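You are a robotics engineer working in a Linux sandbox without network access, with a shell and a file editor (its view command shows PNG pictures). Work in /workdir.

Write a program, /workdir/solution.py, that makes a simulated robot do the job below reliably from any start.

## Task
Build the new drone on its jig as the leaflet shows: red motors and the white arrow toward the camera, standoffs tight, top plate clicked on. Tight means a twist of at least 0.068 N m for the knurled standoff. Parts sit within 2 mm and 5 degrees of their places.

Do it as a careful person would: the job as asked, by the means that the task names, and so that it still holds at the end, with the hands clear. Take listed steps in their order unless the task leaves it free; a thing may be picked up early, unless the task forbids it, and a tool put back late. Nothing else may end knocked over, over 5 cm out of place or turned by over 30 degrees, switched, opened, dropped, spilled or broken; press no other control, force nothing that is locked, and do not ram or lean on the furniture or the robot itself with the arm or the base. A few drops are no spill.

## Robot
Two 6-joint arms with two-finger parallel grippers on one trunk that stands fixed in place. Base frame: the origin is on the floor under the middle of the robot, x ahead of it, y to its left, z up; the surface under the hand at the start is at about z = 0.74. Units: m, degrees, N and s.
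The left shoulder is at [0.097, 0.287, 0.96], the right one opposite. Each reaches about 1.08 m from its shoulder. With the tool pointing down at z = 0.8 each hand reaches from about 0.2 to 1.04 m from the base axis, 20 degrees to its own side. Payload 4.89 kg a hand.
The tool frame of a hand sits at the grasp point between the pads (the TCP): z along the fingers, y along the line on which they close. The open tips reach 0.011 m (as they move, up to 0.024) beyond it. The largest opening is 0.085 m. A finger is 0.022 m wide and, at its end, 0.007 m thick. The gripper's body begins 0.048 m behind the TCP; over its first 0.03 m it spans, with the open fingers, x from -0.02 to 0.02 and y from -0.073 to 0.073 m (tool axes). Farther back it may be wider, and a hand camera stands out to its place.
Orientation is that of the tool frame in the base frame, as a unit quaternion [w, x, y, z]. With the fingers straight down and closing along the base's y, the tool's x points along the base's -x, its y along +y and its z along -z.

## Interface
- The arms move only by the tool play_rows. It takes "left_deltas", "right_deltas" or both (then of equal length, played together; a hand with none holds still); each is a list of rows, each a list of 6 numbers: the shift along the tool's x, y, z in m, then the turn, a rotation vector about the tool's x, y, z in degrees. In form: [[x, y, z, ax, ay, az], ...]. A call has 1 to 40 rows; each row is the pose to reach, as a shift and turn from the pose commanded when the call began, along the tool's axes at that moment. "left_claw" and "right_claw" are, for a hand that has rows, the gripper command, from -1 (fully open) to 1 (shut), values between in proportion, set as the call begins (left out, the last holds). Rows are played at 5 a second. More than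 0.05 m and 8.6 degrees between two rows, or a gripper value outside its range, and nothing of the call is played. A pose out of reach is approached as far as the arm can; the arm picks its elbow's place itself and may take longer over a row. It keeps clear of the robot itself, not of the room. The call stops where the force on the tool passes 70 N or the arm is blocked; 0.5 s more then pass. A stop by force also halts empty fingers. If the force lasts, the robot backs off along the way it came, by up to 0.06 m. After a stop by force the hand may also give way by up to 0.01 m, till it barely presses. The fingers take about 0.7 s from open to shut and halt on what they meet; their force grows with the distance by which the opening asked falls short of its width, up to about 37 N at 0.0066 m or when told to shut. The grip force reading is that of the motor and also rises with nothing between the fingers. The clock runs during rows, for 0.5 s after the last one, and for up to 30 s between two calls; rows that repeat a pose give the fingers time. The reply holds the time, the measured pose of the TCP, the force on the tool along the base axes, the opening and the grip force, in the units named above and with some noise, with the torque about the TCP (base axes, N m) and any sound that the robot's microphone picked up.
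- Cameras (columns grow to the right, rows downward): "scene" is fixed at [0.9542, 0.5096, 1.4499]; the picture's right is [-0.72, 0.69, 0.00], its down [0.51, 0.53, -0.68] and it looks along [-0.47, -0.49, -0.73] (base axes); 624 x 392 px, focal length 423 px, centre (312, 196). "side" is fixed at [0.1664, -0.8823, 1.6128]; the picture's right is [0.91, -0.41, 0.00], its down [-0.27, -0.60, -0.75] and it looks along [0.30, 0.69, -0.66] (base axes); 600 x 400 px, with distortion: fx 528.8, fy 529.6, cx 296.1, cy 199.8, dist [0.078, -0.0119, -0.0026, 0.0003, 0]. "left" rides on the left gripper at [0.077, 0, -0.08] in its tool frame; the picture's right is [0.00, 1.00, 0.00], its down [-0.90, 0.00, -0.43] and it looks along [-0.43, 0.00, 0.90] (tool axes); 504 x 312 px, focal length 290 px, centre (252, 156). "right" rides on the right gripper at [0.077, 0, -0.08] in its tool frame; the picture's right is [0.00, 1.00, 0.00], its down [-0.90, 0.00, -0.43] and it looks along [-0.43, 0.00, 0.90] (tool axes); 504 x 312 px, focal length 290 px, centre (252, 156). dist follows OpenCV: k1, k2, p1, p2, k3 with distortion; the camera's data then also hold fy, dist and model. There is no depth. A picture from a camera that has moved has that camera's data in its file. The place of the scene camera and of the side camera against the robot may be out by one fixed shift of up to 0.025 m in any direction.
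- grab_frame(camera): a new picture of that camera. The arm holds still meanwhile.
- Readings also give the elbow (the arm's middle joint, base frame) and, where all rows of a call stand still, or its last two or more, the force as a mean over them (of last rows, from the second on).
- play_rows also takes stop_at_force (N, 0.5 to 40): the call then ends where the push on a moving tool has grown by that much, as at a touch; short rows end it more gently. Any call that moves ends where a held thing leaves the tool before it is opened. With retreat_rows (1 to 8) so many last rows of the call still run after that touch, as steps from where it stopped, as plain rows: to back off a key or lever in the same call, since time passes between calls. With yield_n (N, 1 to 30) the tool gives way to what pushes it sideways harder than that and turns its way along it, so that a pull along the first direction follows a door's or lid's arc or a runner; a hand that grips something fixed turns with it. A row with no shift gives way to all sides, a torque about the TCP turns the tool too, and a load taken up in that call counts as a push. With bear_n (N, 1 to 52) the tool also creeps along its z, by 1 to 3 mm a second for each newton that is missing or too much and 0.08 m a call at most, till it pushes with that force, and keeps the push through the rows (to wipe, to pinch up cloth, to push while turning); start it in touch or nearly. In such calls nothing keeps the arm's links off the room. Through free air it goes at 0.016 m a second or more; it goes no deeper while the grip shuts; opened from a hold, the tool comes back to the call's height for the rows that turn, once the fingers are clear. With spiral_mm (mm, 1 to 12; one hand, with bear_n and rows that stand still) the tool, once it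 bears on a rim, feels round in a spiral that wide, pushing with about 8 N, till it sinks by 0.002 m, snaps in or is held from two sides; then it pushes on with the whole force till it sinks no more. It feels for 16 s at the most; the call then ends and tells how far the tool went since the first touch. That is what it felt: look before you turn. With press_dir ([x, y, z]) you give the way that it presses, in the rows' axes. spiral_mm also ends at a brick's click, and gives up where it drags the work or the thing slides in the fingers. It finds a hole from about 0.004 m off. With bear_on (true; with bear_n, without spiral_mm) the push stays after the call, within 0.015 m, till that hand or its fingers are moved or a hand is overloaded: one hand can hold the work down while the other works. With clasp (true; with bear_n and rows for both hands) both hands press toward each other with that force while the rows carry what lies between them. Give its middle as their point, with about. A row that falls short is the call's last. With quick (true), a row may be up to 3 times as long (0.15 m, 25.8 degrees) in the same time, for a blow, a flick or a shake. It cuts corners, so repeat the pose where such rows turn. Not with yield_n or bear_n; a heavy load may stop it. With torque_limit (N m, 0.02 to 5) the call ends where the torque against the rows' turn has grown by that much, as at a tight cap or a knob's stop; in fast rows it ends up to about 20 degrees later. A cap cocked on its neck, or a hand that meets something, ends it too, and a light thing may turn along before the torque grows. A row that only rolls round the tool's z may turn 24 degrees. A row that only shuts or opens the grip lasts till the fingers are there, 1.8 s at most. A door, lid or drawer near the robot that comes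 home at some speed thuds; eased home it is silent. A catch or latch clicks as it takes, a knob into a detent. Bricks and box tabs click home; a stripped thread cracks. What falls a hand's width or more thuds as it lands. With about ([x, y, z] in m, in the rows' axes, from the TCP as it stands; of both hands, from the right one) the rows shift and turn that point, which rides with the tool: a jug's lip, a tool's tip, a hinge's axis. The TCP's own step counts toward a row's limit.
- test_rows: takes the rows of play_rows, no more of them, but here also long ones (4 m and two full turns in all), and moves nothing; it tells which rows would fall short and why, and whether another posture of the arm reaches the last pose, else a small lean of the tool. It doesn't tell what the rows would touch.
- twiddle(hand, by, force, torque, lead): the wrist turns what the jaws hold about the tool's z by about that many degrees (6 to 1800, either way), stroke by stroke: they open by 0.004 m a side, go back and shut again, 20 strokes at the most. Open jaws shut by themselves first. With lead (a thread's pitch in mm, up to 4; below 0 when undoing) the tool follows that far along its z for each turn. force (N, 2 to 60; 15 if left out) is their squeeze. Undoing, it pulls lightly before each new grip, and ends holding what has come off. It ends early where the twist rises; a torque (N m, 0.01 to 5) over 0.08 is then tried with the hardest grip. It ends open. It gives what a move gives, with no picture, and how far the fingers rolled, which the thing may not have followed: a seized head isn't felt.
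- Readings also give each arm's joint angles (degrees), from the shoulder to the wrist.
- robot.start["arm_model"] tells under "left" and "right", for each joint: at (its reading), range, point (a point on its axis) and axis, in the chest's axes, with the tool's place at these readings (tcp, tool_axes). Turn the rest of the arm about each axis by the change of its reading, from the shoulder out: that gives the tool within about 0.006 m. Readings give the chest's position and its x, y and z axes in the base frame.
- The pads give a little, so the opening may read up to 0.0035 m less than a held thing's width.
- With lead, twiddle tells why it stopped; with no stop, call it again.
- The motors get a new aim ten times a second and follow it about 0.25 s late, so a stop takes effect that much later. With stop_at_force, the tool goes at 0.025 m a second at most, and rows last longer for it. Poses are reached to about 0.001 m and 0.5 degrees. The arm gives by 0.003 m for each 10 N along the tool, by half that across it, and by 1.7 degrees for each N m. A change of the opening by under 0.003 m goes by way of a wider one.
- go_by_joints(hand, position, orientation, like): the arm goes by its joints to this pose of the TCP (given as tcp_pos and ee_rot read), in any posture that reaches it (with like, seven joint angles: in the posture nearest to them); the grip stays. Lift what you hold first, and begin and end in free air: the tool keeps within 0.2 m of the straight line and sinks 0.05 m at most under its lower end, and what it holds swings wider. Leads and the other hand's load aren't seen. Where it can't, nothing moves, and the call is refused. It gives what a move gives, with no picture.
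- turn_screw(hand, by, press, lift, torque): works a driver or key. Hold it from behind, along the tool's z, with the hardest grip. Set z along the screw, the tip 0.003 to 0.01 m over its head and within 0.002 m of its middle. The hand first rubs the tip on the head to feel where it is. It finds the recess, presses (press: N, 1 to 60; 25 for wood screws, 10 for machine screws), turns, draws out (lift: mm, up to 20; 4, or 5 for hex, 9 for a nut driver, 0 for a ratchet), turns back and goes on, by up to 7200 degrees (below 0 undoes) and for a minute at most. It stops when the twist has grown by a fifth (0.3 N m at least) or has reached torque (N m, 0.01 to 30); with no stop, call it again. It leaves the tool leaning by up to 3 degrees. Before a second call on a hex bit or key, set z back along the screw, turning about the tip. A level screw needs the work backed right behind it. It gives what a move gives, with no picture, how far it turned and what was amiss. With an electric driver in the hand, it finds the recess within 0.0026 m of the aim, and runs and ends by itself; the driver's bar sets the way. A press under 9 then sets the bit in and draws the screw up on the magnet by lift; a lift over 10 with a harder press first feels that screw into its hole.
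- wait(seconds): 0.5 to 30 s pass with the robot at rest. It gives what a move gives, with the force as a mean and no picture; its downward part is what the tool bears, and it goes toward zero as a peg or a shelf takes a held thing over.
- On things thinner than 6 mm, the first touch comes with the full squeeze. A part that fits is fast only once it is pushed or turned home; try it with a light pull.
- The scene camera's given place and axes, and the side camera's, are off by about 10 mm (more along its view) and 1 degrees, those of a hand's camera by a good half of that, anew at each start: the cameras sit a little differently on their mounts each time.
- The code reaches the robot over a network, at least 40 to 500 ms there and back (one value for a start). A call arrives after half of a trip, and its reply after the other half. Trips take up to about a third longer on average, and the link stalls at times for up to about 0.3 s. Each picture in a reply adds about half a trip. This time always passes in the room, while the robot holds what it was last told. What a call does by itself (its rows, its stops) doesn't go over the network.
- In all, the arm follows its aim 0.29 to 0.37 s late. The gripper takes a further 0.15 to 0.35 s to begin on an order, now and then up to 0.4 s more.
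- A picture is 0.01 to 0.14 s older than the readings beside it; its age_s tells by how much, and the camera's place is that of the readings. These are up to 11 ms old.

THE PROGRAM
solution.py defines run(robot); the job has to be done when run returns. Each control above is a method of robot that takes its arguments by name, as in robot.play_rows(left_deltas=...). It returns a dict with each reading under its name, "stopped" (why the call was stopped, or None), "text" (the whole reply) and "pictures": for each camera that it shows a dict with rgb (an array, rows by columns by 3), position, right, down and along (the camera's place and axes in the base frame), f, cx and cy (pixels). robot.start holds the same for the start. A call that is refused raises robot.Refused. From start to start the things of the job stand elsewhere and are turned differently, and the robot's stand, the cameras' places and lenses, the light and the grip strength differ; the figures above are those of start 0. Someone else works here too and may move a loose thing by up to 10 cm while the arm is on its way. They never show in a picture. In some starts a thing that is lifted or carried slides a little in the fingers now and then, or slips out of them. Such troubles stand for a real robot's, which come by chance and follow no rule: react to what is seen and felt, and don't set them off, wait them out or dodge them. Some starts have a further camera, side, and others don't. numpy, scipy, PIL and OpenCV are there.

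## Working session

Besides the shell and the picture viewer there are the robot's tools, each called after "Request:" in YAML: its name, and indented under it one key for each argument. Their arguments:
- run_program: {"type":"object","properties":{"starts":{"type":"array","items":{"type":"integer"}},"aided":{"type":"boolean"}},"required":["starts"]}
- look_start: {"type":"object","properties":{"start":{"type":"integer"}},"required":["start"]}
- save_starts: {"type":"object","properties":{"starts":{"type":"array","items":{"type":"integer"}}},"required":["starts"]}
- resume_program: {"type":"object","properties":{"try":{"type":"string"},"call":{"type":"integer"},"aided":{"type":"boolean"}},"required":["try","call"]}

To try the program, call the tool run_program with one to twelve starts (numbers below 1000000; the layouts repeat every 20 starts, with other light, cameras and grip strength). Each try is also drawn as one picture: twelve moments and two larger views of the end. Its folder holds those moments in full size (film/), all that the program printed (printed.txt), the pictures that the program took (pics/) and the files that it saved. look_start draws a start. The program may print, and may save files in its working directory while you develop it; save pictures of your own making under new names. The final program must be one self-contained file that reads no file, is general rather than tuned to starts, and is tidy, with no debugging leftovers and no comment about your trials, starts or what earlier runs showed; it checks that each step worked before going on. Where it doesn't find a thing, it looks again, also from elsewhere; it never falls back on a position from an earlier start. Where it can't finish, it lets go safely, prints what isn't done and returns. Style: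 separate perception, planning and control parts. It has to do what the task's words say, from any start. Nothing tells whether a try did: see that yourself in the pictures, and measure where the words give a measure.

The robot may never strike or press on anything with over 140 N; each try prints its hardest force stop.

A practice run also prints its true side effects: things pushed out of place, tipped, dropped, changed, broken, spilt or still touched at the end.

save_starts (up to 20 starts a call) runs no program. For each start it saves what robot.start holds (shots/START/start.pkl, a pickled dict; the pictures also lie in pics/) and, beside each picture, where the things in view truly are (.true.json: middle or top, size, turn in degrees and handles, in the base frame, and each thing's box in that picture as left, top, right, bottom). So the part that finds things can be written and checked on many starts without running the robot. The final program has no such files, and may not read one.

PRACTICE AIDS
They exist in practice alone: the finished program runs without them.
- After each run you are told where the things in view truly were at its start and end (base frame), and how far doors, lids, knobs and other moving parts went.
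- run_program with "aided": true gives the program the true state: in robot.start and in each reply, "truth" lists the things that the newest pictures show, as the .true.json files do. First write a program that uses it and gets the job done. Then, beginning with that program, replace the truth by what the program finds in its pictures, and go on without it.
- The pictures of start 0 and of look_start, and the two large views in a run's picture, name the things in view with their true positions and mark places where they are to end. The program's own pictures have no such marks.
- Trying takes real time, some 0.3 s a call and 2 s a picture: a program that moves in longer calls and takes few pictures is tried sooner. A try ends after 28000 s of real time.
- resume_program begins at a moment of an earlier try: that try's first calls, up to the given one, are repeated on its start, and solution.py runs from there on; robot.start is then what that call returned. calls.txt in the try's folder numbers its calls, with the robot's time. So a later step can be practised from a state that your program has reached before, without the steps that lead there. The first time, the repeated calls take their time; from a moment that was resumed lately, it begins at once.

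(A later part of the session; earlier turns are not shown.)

View /workdir/v/end032.png

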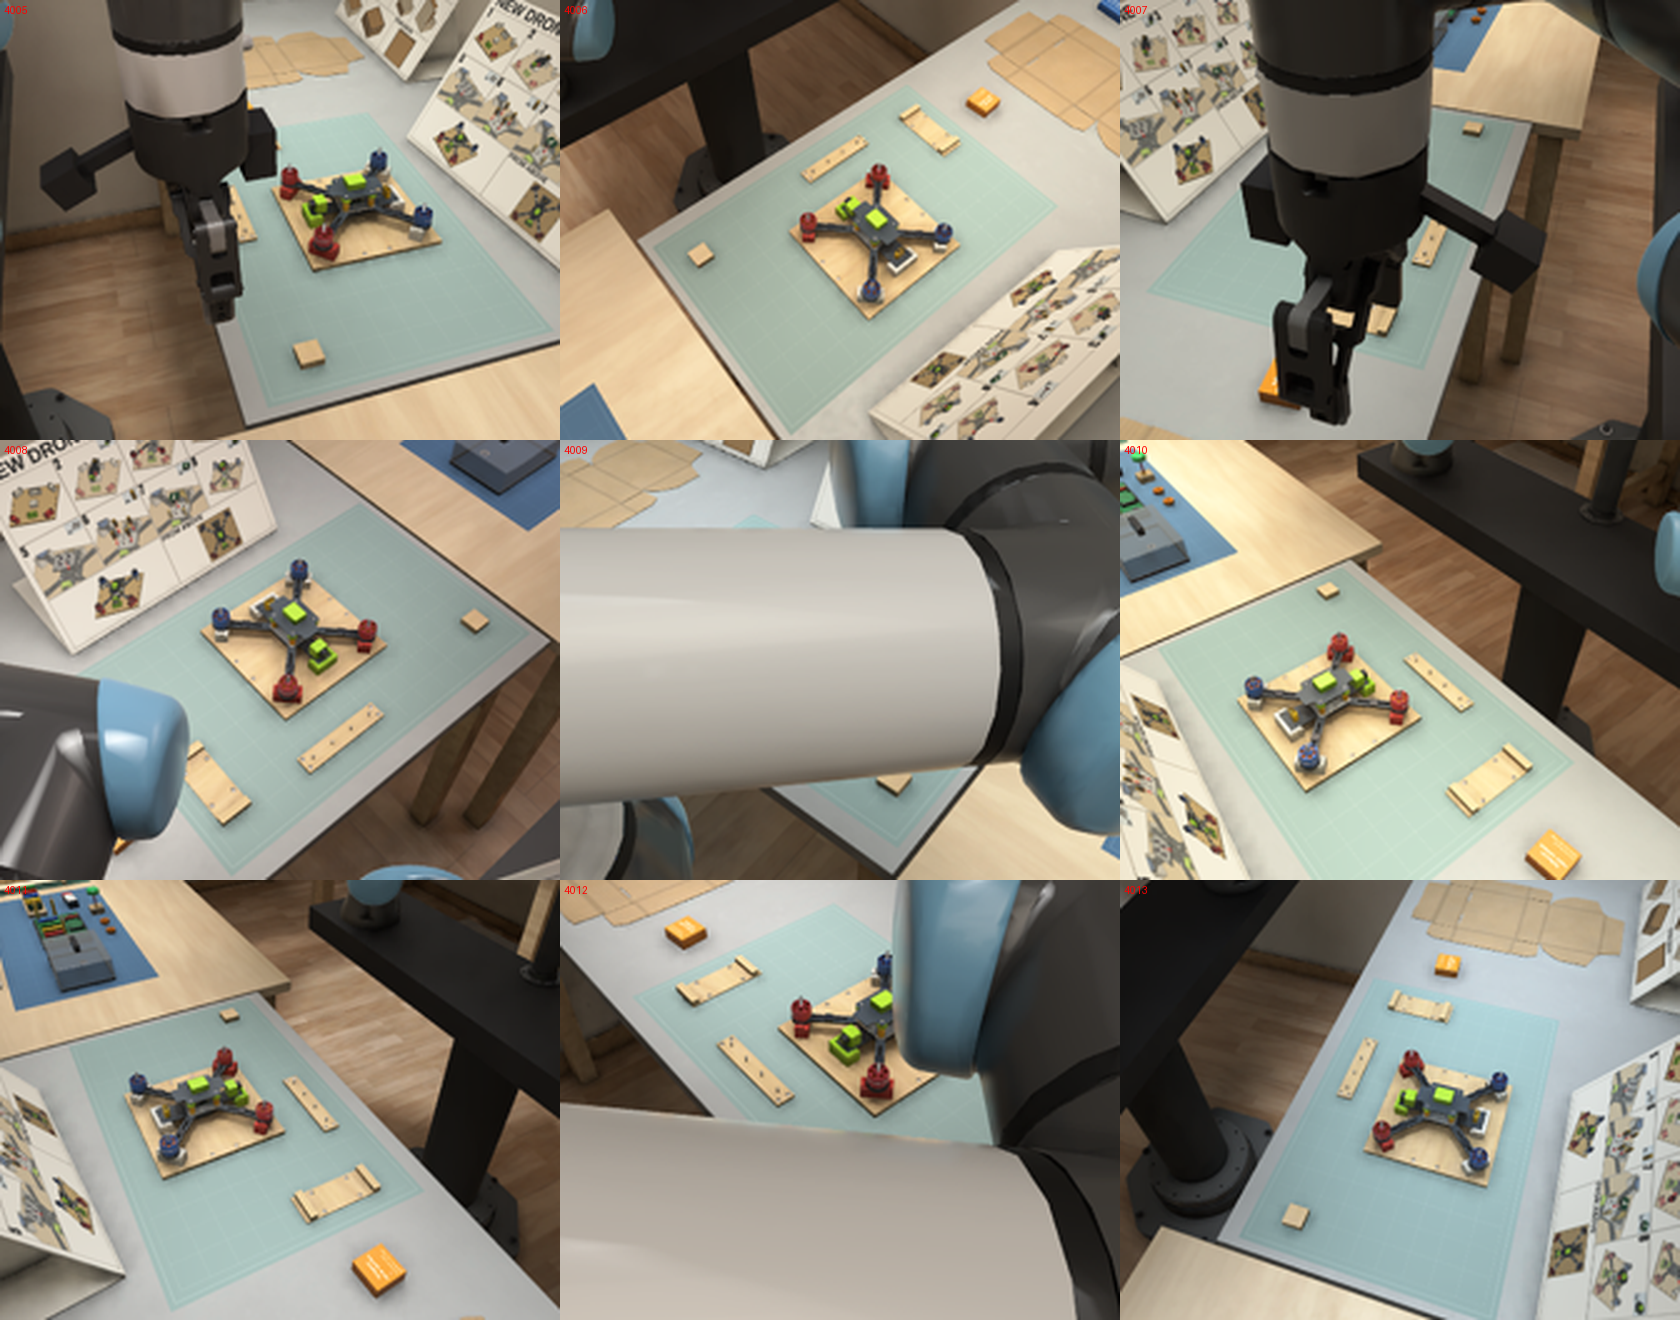

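View /workdir/runs/032_start4007/film.png

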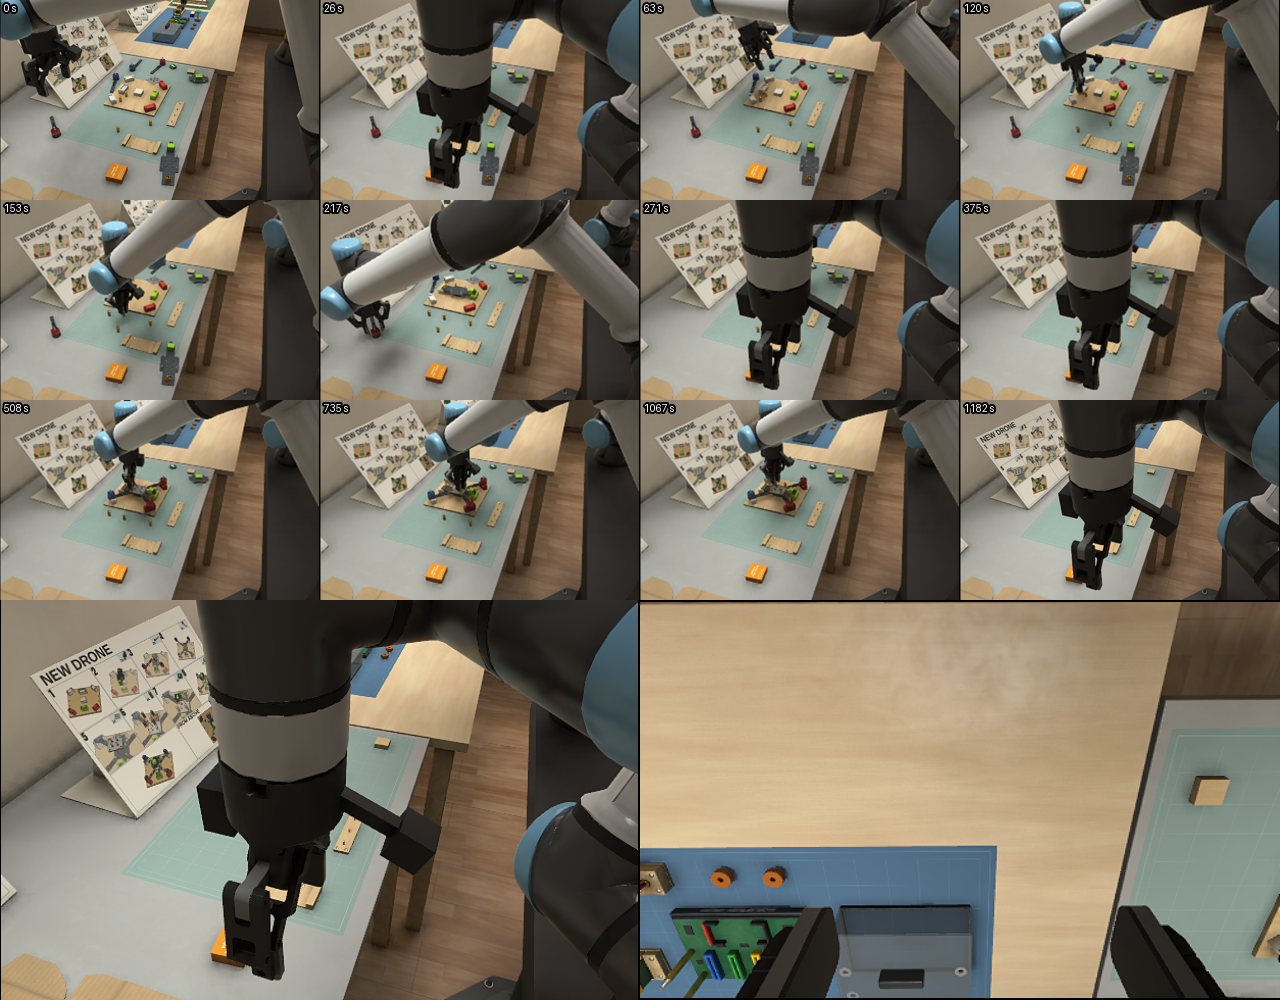

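View /workdir/runs/032_start4009/film.png

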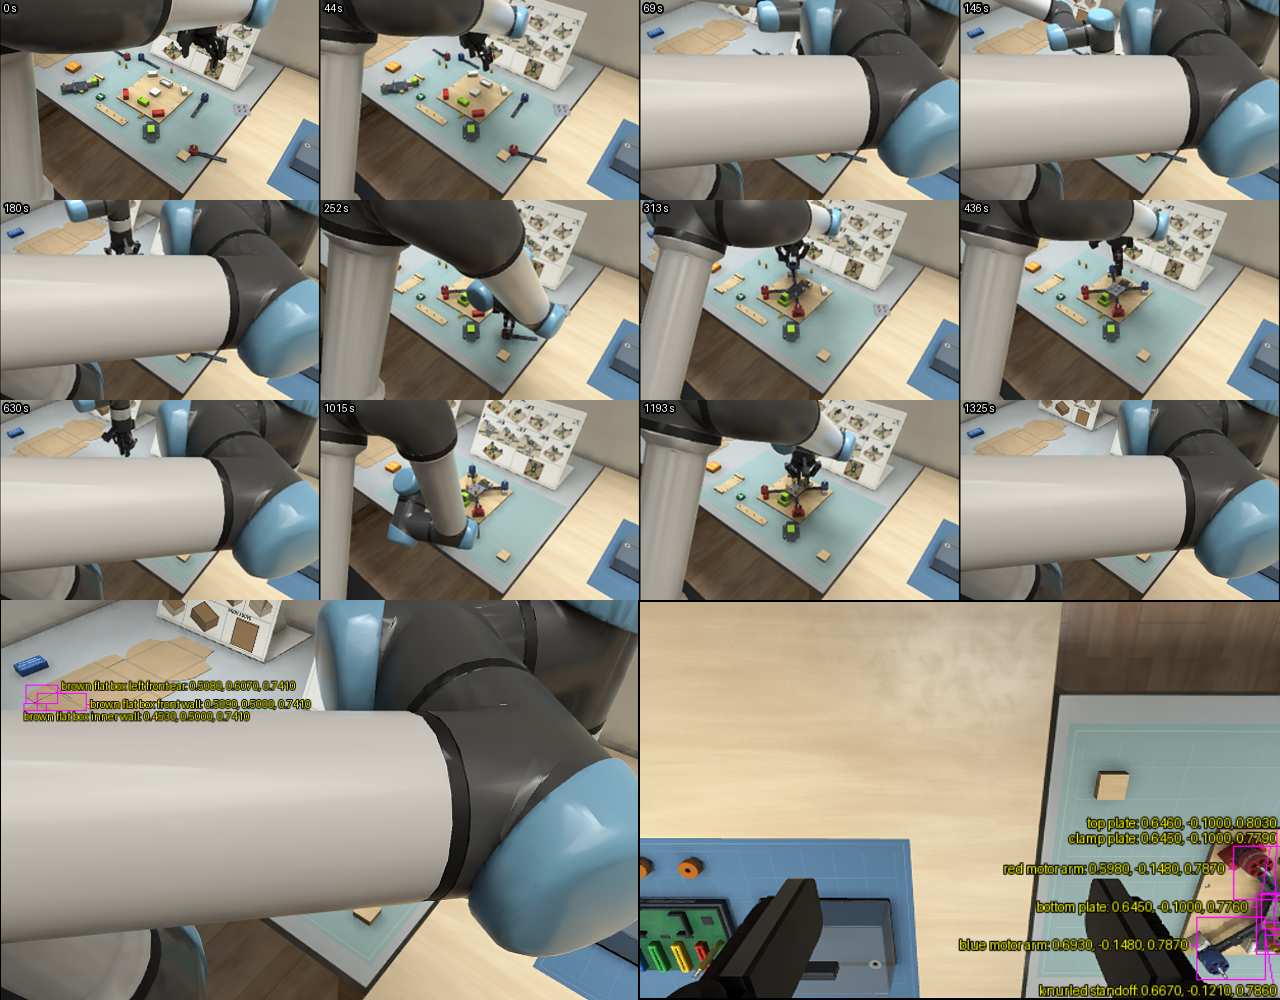

